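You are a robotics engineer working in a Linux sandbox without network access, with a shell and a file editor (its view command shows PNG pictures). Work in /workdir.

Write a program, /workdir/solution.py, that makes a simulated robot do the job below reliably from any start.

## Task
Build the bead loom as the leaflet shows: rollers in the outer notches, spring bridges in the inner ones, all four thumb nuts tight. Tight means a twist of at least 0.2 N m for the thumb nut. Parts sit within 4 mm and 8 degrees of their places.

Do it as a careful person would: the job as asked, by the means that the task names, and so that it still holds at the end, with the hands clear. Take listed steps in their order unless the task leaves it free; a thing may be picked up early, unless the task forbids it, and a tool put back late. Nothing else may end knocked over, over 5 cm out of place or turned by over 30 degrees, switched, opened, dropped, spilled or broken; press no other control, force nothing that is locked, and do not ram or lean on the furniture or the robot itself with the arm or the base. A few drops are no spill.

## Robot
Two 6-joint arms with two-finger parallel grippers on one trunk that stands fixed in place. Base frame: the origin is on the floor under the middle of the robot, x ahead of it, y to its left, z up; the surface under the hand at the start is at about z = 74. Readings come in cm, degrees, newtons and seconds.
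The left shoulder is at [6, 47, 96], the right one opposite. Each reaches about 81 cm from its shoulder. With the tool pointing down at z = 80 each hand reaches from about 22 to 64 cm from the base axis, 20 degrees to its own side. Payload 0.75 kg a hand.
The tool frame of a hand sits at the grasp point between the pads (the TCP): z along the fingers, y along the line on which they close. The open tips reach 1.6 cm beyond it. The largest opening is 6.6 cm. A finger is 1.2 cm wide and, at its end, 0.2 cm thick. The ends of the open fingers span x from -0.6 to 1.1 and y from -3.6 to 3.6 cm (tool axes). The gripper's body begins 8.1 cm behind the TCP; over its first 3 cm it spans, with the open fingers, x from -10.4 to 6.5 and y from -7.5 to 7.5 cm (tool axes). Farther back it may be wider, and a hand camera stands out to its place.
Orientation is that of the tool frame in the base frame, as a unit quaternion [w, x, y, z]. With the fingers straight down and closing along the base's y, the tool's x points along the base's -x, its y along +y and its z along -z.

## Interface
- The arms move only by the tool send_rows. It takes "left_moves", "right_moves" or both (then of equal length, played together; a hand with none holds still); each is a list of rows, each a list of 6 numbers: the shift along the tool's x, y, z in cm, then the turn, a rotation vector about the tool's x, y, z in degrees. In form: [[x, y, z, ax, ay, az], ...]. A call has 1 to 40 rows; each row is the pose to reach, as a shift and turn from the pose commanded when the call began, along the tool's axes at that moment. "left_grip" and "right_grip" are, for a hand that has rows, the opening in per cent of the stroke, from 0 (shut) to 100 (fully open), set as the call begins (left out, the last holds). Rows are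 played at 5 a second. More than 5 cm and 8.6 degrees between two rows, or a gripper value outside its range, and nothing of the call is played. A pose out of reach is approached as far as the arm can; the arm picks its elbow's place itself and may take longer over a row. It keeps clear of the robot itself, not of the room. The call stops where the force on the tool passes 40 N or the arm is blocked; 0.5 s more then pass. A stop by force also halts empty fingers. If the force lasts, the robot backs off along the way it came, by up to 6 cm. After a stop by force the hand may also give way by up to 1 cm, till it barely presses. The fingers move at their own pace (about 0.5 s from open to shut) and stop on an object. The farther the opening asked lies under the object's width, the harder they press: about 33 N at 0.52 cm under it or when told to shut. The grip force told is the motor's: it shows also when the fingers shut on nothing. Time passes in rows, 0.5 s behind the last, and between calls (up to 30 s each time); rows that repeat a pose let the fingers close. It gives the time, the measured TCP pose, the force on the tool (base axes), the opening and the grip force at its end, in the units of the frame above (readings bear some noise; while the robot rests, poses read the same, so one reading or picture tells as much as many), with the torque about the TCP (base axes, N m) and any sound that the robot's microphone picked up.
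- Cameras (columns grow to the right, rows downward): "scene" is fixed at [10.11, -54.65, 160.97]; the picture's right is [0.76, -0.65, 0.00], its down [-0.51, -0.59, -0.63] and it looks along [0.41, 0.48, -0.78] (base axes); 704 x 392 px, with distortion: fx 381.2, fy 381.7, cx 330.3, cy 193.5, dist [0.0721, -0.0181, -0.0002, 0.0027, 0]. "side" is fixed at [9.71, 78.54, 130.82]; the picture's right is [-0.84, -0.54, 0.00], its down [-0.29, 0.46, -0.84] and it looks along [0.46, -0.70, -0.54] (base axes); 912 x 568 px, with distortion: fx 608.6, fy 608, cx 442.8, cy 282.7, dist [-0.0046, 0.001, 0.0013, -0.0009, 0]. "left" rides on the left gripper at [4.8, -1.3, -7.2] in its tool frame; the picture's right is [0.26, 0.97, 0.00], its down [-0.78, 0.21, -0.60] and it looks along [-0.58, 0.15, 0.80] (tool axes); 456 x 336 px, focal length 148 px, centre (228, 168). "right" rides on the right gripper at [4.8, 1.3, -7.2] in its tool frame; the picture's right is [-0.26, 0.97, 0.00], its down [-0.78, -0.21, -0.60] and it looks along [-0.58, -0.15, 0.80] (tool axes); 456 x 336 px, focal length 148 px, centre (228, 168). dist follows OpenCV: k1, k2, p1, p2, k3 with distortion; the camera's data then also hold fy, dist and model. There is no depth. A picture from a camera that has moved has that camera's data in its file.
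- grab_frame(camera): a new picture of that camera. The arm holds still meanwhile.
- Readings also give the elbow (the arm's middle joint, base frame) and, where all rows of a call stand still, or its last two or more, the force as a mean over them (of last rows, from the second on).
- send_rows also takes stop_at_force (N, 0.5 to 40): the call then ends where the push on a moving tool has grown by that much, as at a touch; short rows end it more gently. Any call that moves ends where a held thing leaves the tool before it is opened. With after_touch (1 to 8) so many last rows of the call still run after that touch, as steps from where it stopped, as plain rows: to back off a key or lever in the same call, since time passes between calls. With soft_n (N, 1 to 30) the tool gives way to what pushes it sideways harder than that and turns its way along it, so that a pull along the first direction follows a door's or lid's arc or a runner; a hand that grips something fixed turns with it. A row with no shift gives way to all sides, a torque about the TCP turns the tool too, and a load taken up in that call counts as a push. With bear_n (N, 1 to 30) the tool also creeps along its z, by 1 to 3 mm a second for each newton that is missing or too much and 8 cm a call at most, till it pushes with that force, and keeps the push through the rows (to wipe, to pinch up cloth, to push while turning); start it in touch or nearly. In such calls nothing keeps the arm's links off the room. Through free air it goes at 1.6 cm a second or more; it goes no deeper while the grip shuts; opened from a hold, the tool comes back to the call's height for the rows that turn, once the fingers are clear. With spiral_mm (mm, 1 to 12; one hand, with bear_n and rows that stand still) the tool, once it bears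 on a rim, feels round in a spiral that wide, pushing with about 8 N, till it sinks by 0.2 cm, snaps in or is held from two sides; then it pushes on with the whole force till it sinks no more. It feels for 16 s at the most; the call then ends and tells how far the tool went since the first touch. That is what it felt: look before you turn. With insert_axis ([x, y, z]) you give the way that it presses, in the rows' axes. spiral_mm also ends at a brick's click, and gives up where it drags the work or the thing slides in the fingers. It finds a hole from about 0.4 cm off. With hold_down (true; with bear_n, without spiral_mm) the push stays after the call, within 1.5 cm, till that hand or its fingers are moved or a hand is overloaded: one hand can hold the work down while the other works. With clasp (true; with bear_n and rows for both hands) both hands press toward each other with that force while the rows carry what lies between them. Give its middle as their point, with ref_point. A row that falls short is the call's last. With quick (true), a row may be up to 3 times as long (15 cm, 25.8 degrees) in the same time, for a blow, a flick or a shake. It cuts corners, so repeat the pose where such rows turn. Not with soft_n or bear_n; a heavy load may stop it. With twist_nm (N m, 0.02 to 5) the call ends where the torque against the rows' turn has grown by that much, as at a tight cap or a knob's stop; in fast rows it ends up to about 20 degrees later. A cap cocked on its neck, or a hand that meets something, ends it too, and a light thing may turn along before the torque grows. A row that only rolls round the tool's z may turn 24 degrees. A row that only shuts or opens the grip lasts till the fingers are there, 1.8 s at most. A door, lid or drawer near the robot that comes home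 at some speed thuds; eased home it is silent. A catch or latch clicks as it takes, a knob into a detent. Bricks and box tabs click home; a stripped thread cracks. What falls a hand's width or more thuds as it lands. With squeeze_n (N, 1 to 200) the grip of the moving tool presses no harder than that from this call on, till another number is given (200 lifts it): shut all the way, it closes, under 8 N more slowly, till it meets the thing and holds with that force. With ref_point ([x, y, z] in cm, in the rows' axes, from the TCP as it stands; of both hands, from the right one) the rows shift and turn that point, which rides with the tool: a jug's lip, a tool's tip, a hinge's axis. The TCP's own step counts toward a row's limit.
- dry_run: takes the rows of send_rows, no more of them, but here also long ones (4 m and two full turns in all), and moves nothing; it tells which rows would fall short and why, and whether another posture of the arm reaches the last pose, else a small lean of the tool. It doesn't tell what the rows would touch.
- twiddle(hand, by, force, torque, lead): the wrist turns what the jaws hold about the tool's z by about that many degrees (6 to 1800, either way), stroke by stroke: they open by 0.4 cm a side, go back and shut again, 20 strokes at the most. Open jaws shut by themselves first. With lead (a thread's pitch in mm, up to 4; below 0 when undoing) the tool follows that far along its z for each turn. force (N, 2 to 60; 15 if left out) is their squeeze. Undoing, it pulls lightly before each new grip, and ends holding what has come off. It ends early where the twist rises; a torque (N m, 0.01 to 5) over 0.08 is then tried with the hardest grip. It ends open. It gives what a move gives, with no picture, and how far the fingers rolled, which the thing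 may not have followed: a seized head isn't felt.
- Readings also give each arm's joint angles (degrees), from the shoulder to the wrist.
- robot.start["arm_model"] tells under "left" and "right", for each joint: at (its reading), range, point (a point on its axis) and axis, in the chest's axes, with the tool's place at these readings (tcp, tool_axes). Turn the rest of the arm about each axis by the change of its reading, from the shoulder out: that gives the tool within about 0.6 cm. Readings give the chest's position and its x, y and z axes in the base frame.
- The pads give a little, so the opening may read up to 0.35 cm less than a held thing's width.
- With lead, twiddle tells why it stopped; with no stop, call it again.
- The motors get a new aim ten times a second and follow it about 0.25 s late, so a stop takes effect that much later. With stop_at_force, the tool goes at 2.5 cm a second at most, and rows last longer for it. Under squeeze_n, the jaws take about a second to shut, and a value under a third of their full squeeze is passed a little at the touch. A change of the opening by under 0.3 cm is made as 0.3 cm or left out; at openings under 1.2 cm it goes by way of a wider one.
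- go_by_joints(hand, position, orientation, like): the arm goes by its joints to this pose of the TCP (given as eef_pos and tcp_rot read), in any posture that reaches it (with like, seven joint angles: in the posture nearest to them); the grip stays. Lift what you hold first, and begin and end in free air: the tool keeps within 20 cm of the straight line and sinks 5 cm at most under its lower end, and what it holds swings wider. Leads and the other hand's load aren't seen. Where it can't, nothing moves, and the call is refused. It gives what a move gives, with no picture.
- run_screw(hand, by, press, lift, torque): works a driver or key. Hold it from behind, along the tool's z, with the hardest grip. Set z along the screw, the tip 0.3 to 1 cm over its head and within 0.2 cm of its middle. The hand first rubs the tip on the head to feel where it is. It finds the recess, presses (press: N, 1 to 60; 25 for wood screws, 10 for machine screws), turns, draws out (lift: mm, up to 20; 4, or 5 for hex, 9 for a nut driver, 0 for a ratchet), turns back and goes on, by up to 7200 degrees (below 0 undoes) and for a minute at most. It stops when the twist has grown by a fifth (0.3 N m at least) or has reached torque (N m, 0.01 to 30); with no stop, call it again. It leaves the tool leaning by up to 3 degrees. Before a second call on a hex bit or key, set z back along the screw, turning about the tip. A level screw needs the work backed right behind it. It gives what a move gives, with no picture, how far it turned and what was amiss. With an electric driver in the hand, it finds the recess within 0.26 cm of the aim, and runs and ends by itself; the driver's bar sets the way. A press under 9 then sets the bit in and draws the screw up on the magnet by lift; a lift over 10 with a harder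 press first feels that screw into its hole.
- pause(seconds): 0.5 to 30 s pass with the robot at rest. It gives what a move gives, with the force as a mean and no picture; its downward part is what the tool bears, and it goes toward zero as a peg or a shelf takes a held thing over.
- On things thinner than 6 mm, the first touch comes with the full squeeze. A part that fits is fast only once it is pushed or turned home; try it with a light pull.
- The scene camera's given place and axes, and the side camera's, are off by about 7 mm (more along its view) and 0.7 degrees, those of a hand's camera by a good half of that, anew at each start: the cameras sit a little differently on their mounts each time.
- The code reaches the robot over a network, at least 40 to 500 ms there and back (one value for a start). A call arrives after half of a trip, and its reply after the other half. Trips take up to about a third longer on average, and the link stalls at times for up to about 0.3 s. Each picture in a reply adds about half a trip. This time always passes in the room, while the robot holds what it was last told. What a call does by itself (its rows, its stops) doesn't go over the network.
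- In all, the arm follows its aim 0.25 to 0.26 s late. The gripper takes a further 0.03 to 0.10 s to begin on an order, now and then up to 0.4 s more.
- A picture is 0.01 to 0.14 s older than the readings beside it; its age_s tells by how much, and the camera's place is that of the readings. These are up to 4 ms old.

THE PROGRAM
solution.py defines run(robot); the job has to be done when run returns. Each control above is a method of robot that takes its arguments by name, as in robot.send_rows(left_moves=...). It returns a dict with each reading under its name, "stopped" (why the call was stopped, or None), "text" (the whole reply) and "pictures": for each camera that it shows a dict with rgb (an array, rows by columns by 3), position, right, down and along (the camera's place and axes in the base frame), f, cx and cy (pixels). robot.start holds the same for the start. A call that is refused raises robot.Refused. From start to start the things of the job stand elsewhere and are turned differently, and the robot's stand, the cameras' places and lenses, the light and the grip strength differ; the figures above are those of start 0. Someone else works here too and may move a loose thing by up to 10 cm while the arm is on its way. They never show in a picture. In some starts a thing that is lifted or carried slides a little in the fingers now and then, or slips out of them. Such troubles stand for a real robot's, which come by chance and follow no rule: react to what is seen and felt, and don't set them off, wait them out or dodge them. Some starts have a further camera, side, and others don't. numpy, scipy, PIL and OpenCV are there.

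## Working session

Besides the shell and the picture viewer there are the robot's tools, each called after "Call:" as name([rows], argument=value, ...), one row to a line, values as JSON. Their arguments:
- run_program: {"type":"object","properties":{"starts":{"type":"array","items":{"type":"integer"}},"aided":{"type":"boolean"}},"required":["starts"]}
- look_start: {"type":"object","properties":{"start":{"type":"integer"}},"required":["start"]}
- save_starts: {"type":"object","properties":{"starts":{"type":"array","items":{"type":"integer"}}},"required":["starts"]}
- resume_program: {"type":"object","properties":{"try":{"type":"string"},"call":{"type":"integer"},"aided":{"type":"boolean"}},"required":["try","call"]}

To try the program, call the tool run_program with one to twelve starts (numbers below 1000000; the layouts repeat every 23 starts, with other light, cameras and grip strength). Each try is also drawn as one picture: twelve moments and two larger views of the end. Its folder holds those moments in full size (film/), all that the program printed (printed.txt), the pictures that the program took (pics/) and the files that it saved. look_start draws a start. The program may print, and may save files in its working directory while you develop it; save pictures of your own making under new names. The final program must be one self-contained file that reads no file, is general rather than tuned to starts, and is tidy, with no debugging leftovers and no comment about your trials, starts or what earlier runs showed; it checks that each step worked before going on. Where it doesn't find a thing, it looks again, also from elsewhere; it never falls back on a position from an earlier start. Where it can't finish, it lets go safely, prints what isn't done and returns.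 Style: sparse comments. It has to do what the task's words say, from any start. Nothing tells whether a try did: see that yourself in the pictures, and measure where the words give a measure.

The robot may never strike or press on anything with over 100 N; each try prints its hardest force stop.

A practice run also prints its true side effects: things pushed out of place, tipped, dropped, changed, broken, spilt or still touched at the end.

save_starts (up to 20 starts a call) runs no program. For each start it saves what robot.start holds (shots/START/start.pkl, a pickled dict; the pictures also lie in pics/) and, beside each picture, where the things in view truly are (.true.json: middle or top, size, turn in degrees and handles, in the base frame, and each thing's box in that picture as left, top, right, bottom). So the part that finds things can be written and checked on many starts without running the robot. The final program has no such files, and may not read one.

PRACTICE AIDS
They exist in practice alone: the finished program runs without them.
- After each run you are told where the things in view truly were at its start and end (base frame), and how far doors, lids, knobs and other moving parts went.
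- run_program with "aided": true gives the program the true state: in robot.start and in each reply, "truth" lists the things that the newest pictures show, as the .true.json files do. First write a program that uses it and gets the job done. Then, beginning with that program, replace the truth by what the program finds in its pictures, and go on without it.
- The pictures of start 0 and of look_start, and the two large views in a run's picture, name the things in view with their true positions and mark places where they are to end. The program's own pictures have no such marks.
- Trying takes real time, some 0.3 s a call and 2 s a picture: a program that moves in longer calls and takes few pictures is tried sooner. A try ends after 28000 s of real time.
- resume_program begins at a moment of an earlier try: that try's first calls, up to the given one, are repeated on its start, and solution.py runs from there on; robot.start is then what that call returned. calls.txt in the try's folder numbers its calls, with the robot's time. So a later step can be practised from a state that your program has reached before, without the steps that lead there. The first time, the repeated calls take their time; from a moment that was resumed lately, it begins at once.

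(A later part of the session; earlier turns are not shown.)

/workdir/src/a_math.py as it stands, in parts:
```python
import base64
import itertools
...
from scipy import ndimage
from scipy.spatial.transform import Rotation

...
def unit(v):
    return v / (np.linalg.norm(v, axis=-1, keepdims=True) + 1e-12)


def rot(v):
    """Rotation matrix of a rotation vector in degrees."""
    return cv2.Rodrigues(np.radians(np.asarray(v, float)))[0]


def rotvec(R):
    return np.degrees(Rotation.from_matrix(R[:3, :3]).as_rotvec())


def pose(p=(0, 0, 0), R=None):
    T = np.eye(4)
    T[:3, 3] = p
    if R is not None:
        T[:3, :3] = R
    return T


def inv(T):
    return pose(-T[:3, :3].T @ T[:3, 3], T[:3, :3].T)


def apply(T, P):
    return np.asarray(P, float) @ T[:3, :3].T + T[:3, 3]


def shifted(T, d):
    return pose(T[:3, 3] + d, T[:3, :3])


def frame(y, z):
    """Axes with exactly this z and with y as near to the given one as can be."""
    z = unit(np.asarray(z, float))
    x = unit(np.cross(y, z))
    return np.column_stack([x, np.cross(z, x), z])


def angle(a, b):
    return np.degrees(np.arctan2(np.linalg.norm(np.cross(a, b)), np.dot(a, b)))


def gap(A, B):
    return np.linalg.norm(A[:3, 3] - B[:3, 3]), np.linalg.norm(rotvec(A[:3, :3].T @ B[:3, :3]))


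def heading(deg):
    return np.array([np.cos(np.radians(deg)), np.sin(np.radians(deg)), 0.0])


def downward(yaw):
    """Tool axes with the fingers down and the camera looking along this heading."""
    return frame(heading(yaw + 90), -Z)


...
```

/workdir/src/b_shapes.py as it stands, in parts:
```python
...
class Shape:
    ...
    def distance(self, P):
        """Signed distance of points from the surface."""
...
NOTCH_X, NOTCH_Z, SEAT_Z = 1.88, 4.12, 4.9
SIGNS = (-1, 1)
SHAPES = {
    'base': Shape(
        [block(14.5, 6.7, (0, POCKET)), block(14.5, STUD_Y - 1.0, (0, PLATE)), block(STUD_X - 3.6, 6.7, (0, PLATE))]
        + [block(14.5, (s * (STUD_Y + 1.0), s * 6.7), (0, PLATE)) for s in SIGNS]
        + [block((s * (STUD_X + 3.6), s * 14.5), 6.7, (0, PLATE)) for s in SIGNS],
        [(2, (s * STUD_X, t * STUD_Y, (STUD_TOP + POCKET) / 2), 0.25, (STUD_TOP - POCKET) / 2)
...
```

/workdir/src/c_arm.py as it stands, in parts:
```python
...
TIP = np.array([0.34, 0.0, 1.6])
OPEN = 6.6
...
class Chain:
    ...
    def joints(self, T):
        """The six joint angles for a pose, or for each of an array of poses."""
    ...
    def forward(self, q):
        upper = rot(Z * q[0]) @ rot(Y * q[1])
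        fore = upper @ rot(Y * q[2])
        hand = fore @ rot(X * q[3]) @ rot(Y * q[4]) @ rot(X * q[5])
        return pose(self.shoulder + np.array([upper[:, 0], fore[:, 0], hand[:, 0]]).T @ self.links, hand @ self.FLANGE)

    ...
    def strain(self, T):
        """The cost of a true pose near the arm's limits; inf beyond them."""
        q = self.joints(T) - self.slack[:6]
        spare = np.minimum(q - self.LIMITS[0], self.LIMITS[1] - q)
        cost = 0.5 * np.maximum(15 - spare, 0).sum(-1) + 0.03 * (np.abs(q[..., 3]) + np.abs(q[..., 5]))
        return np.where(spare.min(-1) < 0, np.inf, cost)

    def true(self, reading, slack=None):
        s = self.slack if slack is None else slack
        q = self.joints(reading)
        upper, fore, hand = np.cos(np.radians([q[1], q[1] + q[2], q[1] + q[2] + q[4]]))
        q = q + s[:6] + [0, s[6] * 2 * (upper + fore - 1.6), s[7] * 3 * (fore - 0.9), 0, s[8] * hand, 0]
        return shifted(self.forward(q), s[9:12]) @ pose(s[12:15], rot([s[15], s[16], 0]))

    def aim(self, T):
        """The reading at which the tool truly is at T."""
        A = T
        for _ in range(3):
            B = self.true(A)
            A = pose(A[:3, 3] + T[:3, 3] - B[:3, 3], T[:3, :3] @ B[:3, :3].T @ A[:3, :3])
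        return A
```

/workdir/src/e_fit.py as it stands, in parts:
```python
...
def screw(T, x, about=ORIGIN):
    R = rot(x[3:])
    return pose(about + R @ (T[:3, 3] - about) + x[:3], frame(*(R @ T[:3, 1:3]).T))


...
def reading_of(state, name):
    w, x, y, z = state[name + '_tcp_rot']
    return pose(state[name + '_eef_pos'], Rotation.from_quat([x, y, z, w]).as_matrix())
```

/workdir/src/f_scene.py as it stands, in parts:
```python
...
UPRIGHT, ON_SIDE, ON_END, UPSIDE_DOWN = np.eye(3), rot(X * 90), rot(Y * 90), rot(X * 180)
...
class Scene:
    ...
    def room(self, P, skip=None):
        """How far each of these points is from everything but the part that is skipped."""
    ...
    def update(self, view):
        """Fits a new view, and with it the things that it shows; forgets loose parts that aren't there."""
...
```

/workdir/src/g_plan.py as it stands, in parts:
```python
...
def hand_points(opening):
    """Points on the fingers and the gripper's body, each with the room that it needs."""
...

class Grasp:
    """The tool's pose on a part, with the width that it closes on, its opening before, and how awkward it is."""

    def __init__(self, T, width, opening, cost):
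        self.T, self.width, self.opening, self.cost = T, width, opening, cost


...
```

```bash
cd /workdir && sed -i 's/^import base64$/import base64\nimport functools/' src/a_math.py && python3 - <<'E'
s=open('/workdir/src/g_plan.py').read()
head=s[:s.index('class Grasp:')]
open('/workdir/src/g_plan.py','w').write(head+'''def hand_gap(A, a_opening, B, b_opening):
    """The spare room between two hands."""
    (P, p_need), (Q, q_need) = hand_points(a_opening), hand_points(b_opening)
    return (cdist(apply(A, P), apply(B, Q)) - 3 * (p_need[:, None] + q_need)).min()


class Grasp:
    """The tool's pose on a part before and after the fingers have squared it up, and how awkward that is."""

    def __init__(self, T, hold, width, opening, cost):
        self.T, self.hold, self.width, self.opening, self.cost = T, hold, width, min(opening, OPEN), cost


def pinches(kind):
    """Closing axis, width, play of the open jaws, the fingertips' places, and cost of each way to pinch a part."""
    if kind == 'cheek':
        yield Y, 1.8, 1.6, [(0, 0, 3.0)], 0
        yield Y, 1.8, 1.4, [(x, 0, z) for x in (-1.8, 1.8) for z in (2.2, 3.2)] + [(0, 0, 3.9), (0, 0, 1.6)], 6
        yield Z, SEAT_Z, 1.3, [(x, y, SEAT_Z / 2) for x in (-0.6, 0.6) for y in (-0.3, 0.3)], 5
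        yield X, 1.14, 0.6, [(x, y, 4.6) for x in (-2.93, 2.93) for y in (-0.2, 0.2)], 35
    elif kind == 'roller':
        yield Y, 2.2, 1.2, [(0, 0, -0.4)], 0
        yield Y, 2.2, 1.0, [(x, 0, -0.3) for x in (-2, -1, 1, 2)], 6
    elif kind == 'bridge':
        yield Y, 1.2, 1.4, [(0, 0, 1.2)], 0
        yield Y, 1.2, 1.0, [(x, 0, 1.3) for x in (-2, -1, 1, 2)], 6
        yield Z, 2.9, 1.2, [(x, y, 1.45) for x in (-2.2, 2.2) for y in (-0.3, 0.3)], 5
    elif kind == 'bar':
        yield Y, 1.8, 1.3, [(0, 0, 0.25), (0, 0, 0.85)], 0
        yield Y, 1.8, 0.9, [(x, 0, z) for x in (-1.2, 0, 1.2) for z in (0.4, 0.7)], 6
        yield X, 5.8, 0.8, [(0, y, 0.55) for y in (-0.3, 0.3)], 10
    else:
        for yaw in range(0, 180, 15):
            yield heading(yaw), 2.54, 1.2, [(0, 0, 0.55)], 0
            yield heading(yaw), 2.54, 0.9, [(0, 0, 0.9)], 6


@functools.cache
def grasps(kind):
    out, tip = [], TIP if kind != 'nut' else np.array([0.1, 0, TIP[2]])
    skews = [(s, pose(R=rot(X * s)) @ pose(-tip)) for s in ((0, -12, 12, -24, 24) if kind != 'nut' else (0, -12, 12))]
    for axis, width, play, points, cost in pinches(kind):
        for pitch, sign in itertools.product(range(0, 360, 10), SIGNS):
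            A = frame(sign * axis, rot(axis * pitch) @ (Y if axis[2] else Z))
            for point, (skew, S) in itertools.product(points, skews):
                # the fingers have to reach past the part's middle, or at least well into it
                depth = ((point - SHAPES[kind].filling) @ A[:, 2]).max()
                if depth > 0.4 and (abs(skew) < 20 or width < 2.5):
                    out.append(Grasp(pose(point, A) @ S, pose(point - A @ tip, A), width,
                                     width + play + 0.04 * abs(skew), cost + 1.0 * abs(skew)))
    return out


def symmetries(kind):
    """The turns after which a part looks the same."""
    turns = [rot(Z * t) for t in range(0, 360, 15 if kind == 'nut' else 180)]
    if kind == 'bar':
        turns += [R @ pose(R=UPSIDE_DOWN)[:3, :3] for R in turns]
    return [pose(SHAPES[kind].middle - R @ SHAPES[kind].middle, R) for R in turns]


def tilt(T):
    return np.degrees(np.arccos(np.clip(-T[..., 2, 2], -1, 1)))


def crowding(scene, T, opening, part, part_pose):
    """The cost of the little room that the hand has at this pose and on its way down to it."""
    P, need = hand_points(opening)
    P = apply(T, P)
    P, need = np.vstack([P, P + 1.5 * Z, P + 4 * Z]), np.tile(need, 3)
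    own = part.shape.distance(apply(inv(part_pose), P)) + 0.15
    spare = (np.minimum(scene.room(P, part), own) - need).min()
    return np.inf if spare < -0.25 else 100 * max(0.1 - spare, 0) + 6 * max(0.6 - spare, 0)


class Place:
    """Where a part may be put: a seat, or a spot from which it can be taken anew."""

    def __init__(self, T, cost, most_tilt, seat=None):
        self.T, self.cost, self.most_tilt, self.seat = T, cost, most_tilt, seat


def best_plan(scene, arm, part, places, failures=()):
    """The cheapest grasp that both takes a part and puts it in one of these places: cost, grasp, place."""
    if part.on is arm:
        options, first = [arm.grasp], np.zeros(1)
        holds = inv(part.T)[None]
    else:
        options = grasps(part.kind)
        A = part.T @ np.array([g.T for g in options])
        first = arm.strain(A) + [g.cost for g in options] + 0.2 * tilt(A) + 0.004 * tilt(A) ** 2
        for T in failures:
            first += 15 * (np.abs(A - T).max((1, 2)) < 0.6)
        ends = [apply_all(A, TIP + [0, s * 0.5, 0]) for s in SIGNS]
        keep = np.flatnonzero(np.isfinite(first) & (tilt(A) < 64) & (np.abs(A[:, 2, 1]) < 0.65))
        options, first = [options[i] for i in keep], first[keep]
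        holds = np.array([g.hold for g in options]).reshape(-1, 4, 4)
    costs = np.full((len(places), len(options)), np.inf)
    for row, place in zip(costs, places):
        B = place.T @ holds
        ok = (tilt(B) <= place.most_tilt) & (np.abs(B[:, 2, 1]) < 0.3)
        if ok.any():
            row[ok] = first[ok] + place.cost + arm.strain(B[ok]) + 0.2 * tilt(B[ok]) + 0.004 * tilt(B[ok]) ** 2
    best, at_source, budget = (np.inf, None, None), {}, 600
    for k in np.argsort(costs, axis=None):
        i, j = divmod(k, len(options))
        place, g, cost = places[i], options[j], costs[i, j]
        if cost >= best[0] or budget < 0:
            break
        if g not in at_source:
            at_source[g] = 0 if part.on is arm else crowding(scene, part.T @ g.T, g.opening, part, part.T)
            budget -= 0.25
        if cost + at_source[g] < best[0]:
            cost += at_source[g] + crowding(scene, place.T @ holds[j], g.width + 0.7, part, place.T)
            best, budget = min(best, (cost, g, place), key=lambda o: o[0]), budget - 1
    return best
'''.replace('''        ends = [apply_all(A, TIP + [0, s * 0.5, 0]) for s in SIGNS]
''','').replace("R @ pose(R=UPSIDE_DOWN)[:3, :3]","R @ UPSIDE_DOWN").replace("""                # the fingers have to reach past the part's middle, or at least well into it
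""",""))
E
sed -i 's/^from scipy.spatial.transform/from scipy.spatial.distance import cdist\nfrom scipy.spatial.transform/' src/a_math.py
cat > src/h_motion.py <<'E'


# ---------------------------------------------------------------- moving the arms

class Arm(Chain):
    """Moves the tool to true poses, leading each joint's command through its friction."""

    FRICTION = np.array([0.14, 0.76, 0.3, 0.1, 0.1, 0.1])

    def __init__(self, link, name):
        super().__init__(link.state, name)
        self.link, self.sag, self.fix, self.held, self.grasp = link, np.zeros(6), np.zeros(6), None, None
        self.lose_track()

    def read(self, what):
        return self.link.state[f'{self.name}_{what}']

    def reading(self):
        return reading_of(self.link.state, self.name)

    def tool(self):
        T = self.true(self.reading())
        return screw(T, self.fix, T[:3, 3])

    def wanted(self, T):
        return self.aim(screw(T, -self.fix, T[:3, 3]))

    def home(self):
        return pose([32, 40 * self.side, 98], downward(0))

    def within_reach(self, T):
        toward = unit((self.shoulder - T[:3, 3]) * [1, 1, 0])
        while self.joints(self.wanted(T))[2] < self.LIMITS[0, 2] - 4:
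            T = shifted(T, 0.25 * toward)
        return T

    def error(self, T, point=TIP):
        return apply(self.tool(), point) - apply(T, point)

    def settle(self, T, within, point=TIP, tries=3):
        """Goes to a pose, and again till this point of the tool is that near its place across."""
        for _ in range(tries):
            self.go(T, pace=1.0, hold=0)
            error = self.error(T, point)
            if np.hypot(*error[:2]) < within and abs(error[2]) < 0.25:
                break

    def rise(self, height, pace=1.5, **options):
        return self.go(self.within_reach(shifted(self.tool(), height * Z)), pace=pace, hold=0, **options)

    def grip(self, opening):
        self.stay(1, **self.jaws(opening))

    def jaws(self, opening):
        return {} if opening is None else {self.name + '_grip': float(np.clip(100 * opening / OPEN, 0, 100))}

    def stay(self, rows, **options):
        reply = self.link.call('send_rows', **{self.name + '_moves': [[0.0] * 6] * rows}, **options)
        if reply['stopped'] or 'bear_n' in options:
            self.lose_track()
        return reply

    def line(self, A, B, pace):
        """Poses from A to B, easing in and out, with the wrist rolling the way that it can."""
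        first, last = self.joints(A)[5], self.joints(B)[5]
        span = max(np.linalg.norm(B[:3, 3] - A[:3, 3]) / pace, angle(A[:3, 2], B[:3, 2]) / 6, abs(last - first) / 6)
        n = int(span + 1) + 2 * (span > 2)
        speed = np.minimum(np.minimum(np.arange(n), np.arange(n)[::-1]) + 1, 3)
        poses = [A]
        for t in np.cumsum(speed) / speed.sum():
            T = (1 - t) * A + t * B
            T = pose(T[:3, 3], frame(poses[-1][:3, 1], T[:3, 2]))
            roll = (1 - t) * first + t * last - self.joints(T)[5]
            poses.append(T @ pose(R=rot(Z * roll)))
        return poses[1:]

    def go(self, *targets, pace=3.5, grip=None, **options):
        """Goes through these true poses in straight lines."""
        path = [self.reading()]
        for T in targets:
            path += self.line(path[-1], self.wanted(T), pace)
        return self.link.play({self: path}, **self.jaws(grip), **options)

    def commands(self, path):
        """The joint commands that take the arm along these readings."""
        q, out = self.joints(np.array(path)), [self.command]
        for before, want in zip(q, q[1:]):
            self.lead = np.clip(self.lead + (want - before) * self.FRICTION / 0.1, -self.FRICTION, self.FRICTION)
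            step = want + self.lead + self.sag - out[-1]
            shift, turn = gap(self.forward(out[-1]), self.forward(out[-1] + step))
            n = int(max(shift / 4.6, turn / 8.0)) + 1
            out += list(out[-1] + np.outer(np.arange(1, n + 1) / n, step))
        return out

    def arrive(self, origin, command, free):
        """Learns from where the arm has come to rest how its joints stick and, in free air, how they sag."""
        now, before = self.joints(self.reading()), self.joints(origin)
        rest, way = command - self.sag - now, now - before
        moved = (np.abs(self.lead) == self.FRICTION) & ((np.abs(way) > 1) | (way * np.sign(self.lead) > 0.12))
        self.command, self.lead = command, np.where(moved, self.lead, np.clip(rest, -self.FRICTION, self.FRICTION))
        if free:
            self.sag = self.sag + (rest - self.lead) * (1.0 if self.lost or np.abs(way).max() > 12 else 0.45)
            self.lost = False

    def lose_track(self):
        """After a call in which the robot chose the command itself."""
        self.command, self.lead, self.lost = self.joints(self.reading()) + self.sag, np.zeros(6), True


class Link:
    """The robot, with its latest readings."""

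    def __init__(self, robot):
        self.robot, self.state = robot, dict(robot.start)

    def call(self, control, **arguments):
        reply = getattr(self.robot, control)(**arguments)
        self.state.update(reply)
        return reply

    def play(self, paths, hold=1, free=True, **options):
        """Takes each arm along its path of readings; free says that the tools end touching nothing."""
        courses = {arm: arm.commands(path) for arm, path in paths.items()}
        length = max(map(len, courses.values())) + hold
        for i in range(0, length - 1, 40):
            for arm, course in courses.items():
                origin, *poses = map(arm.forward, (course + course[-1:] * length)[:length][i:i + 41])
                steps = [inv(origin) @ T for T in poses]
                options[arm.name + '_moves'] = [np.r_[T[:3, 3], rotvec(T)].tolist() for T in steps]
            reply = self.call('send_rows', **options)
            if reply['stopped']:
                for arm in paths:
                    arm.lose_track()
                return reply
        for arm, path in paths.items():
            arm.arrive(path[0], courses[arm][-1], free)
        return reply
E
```

```text
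(no output)
```

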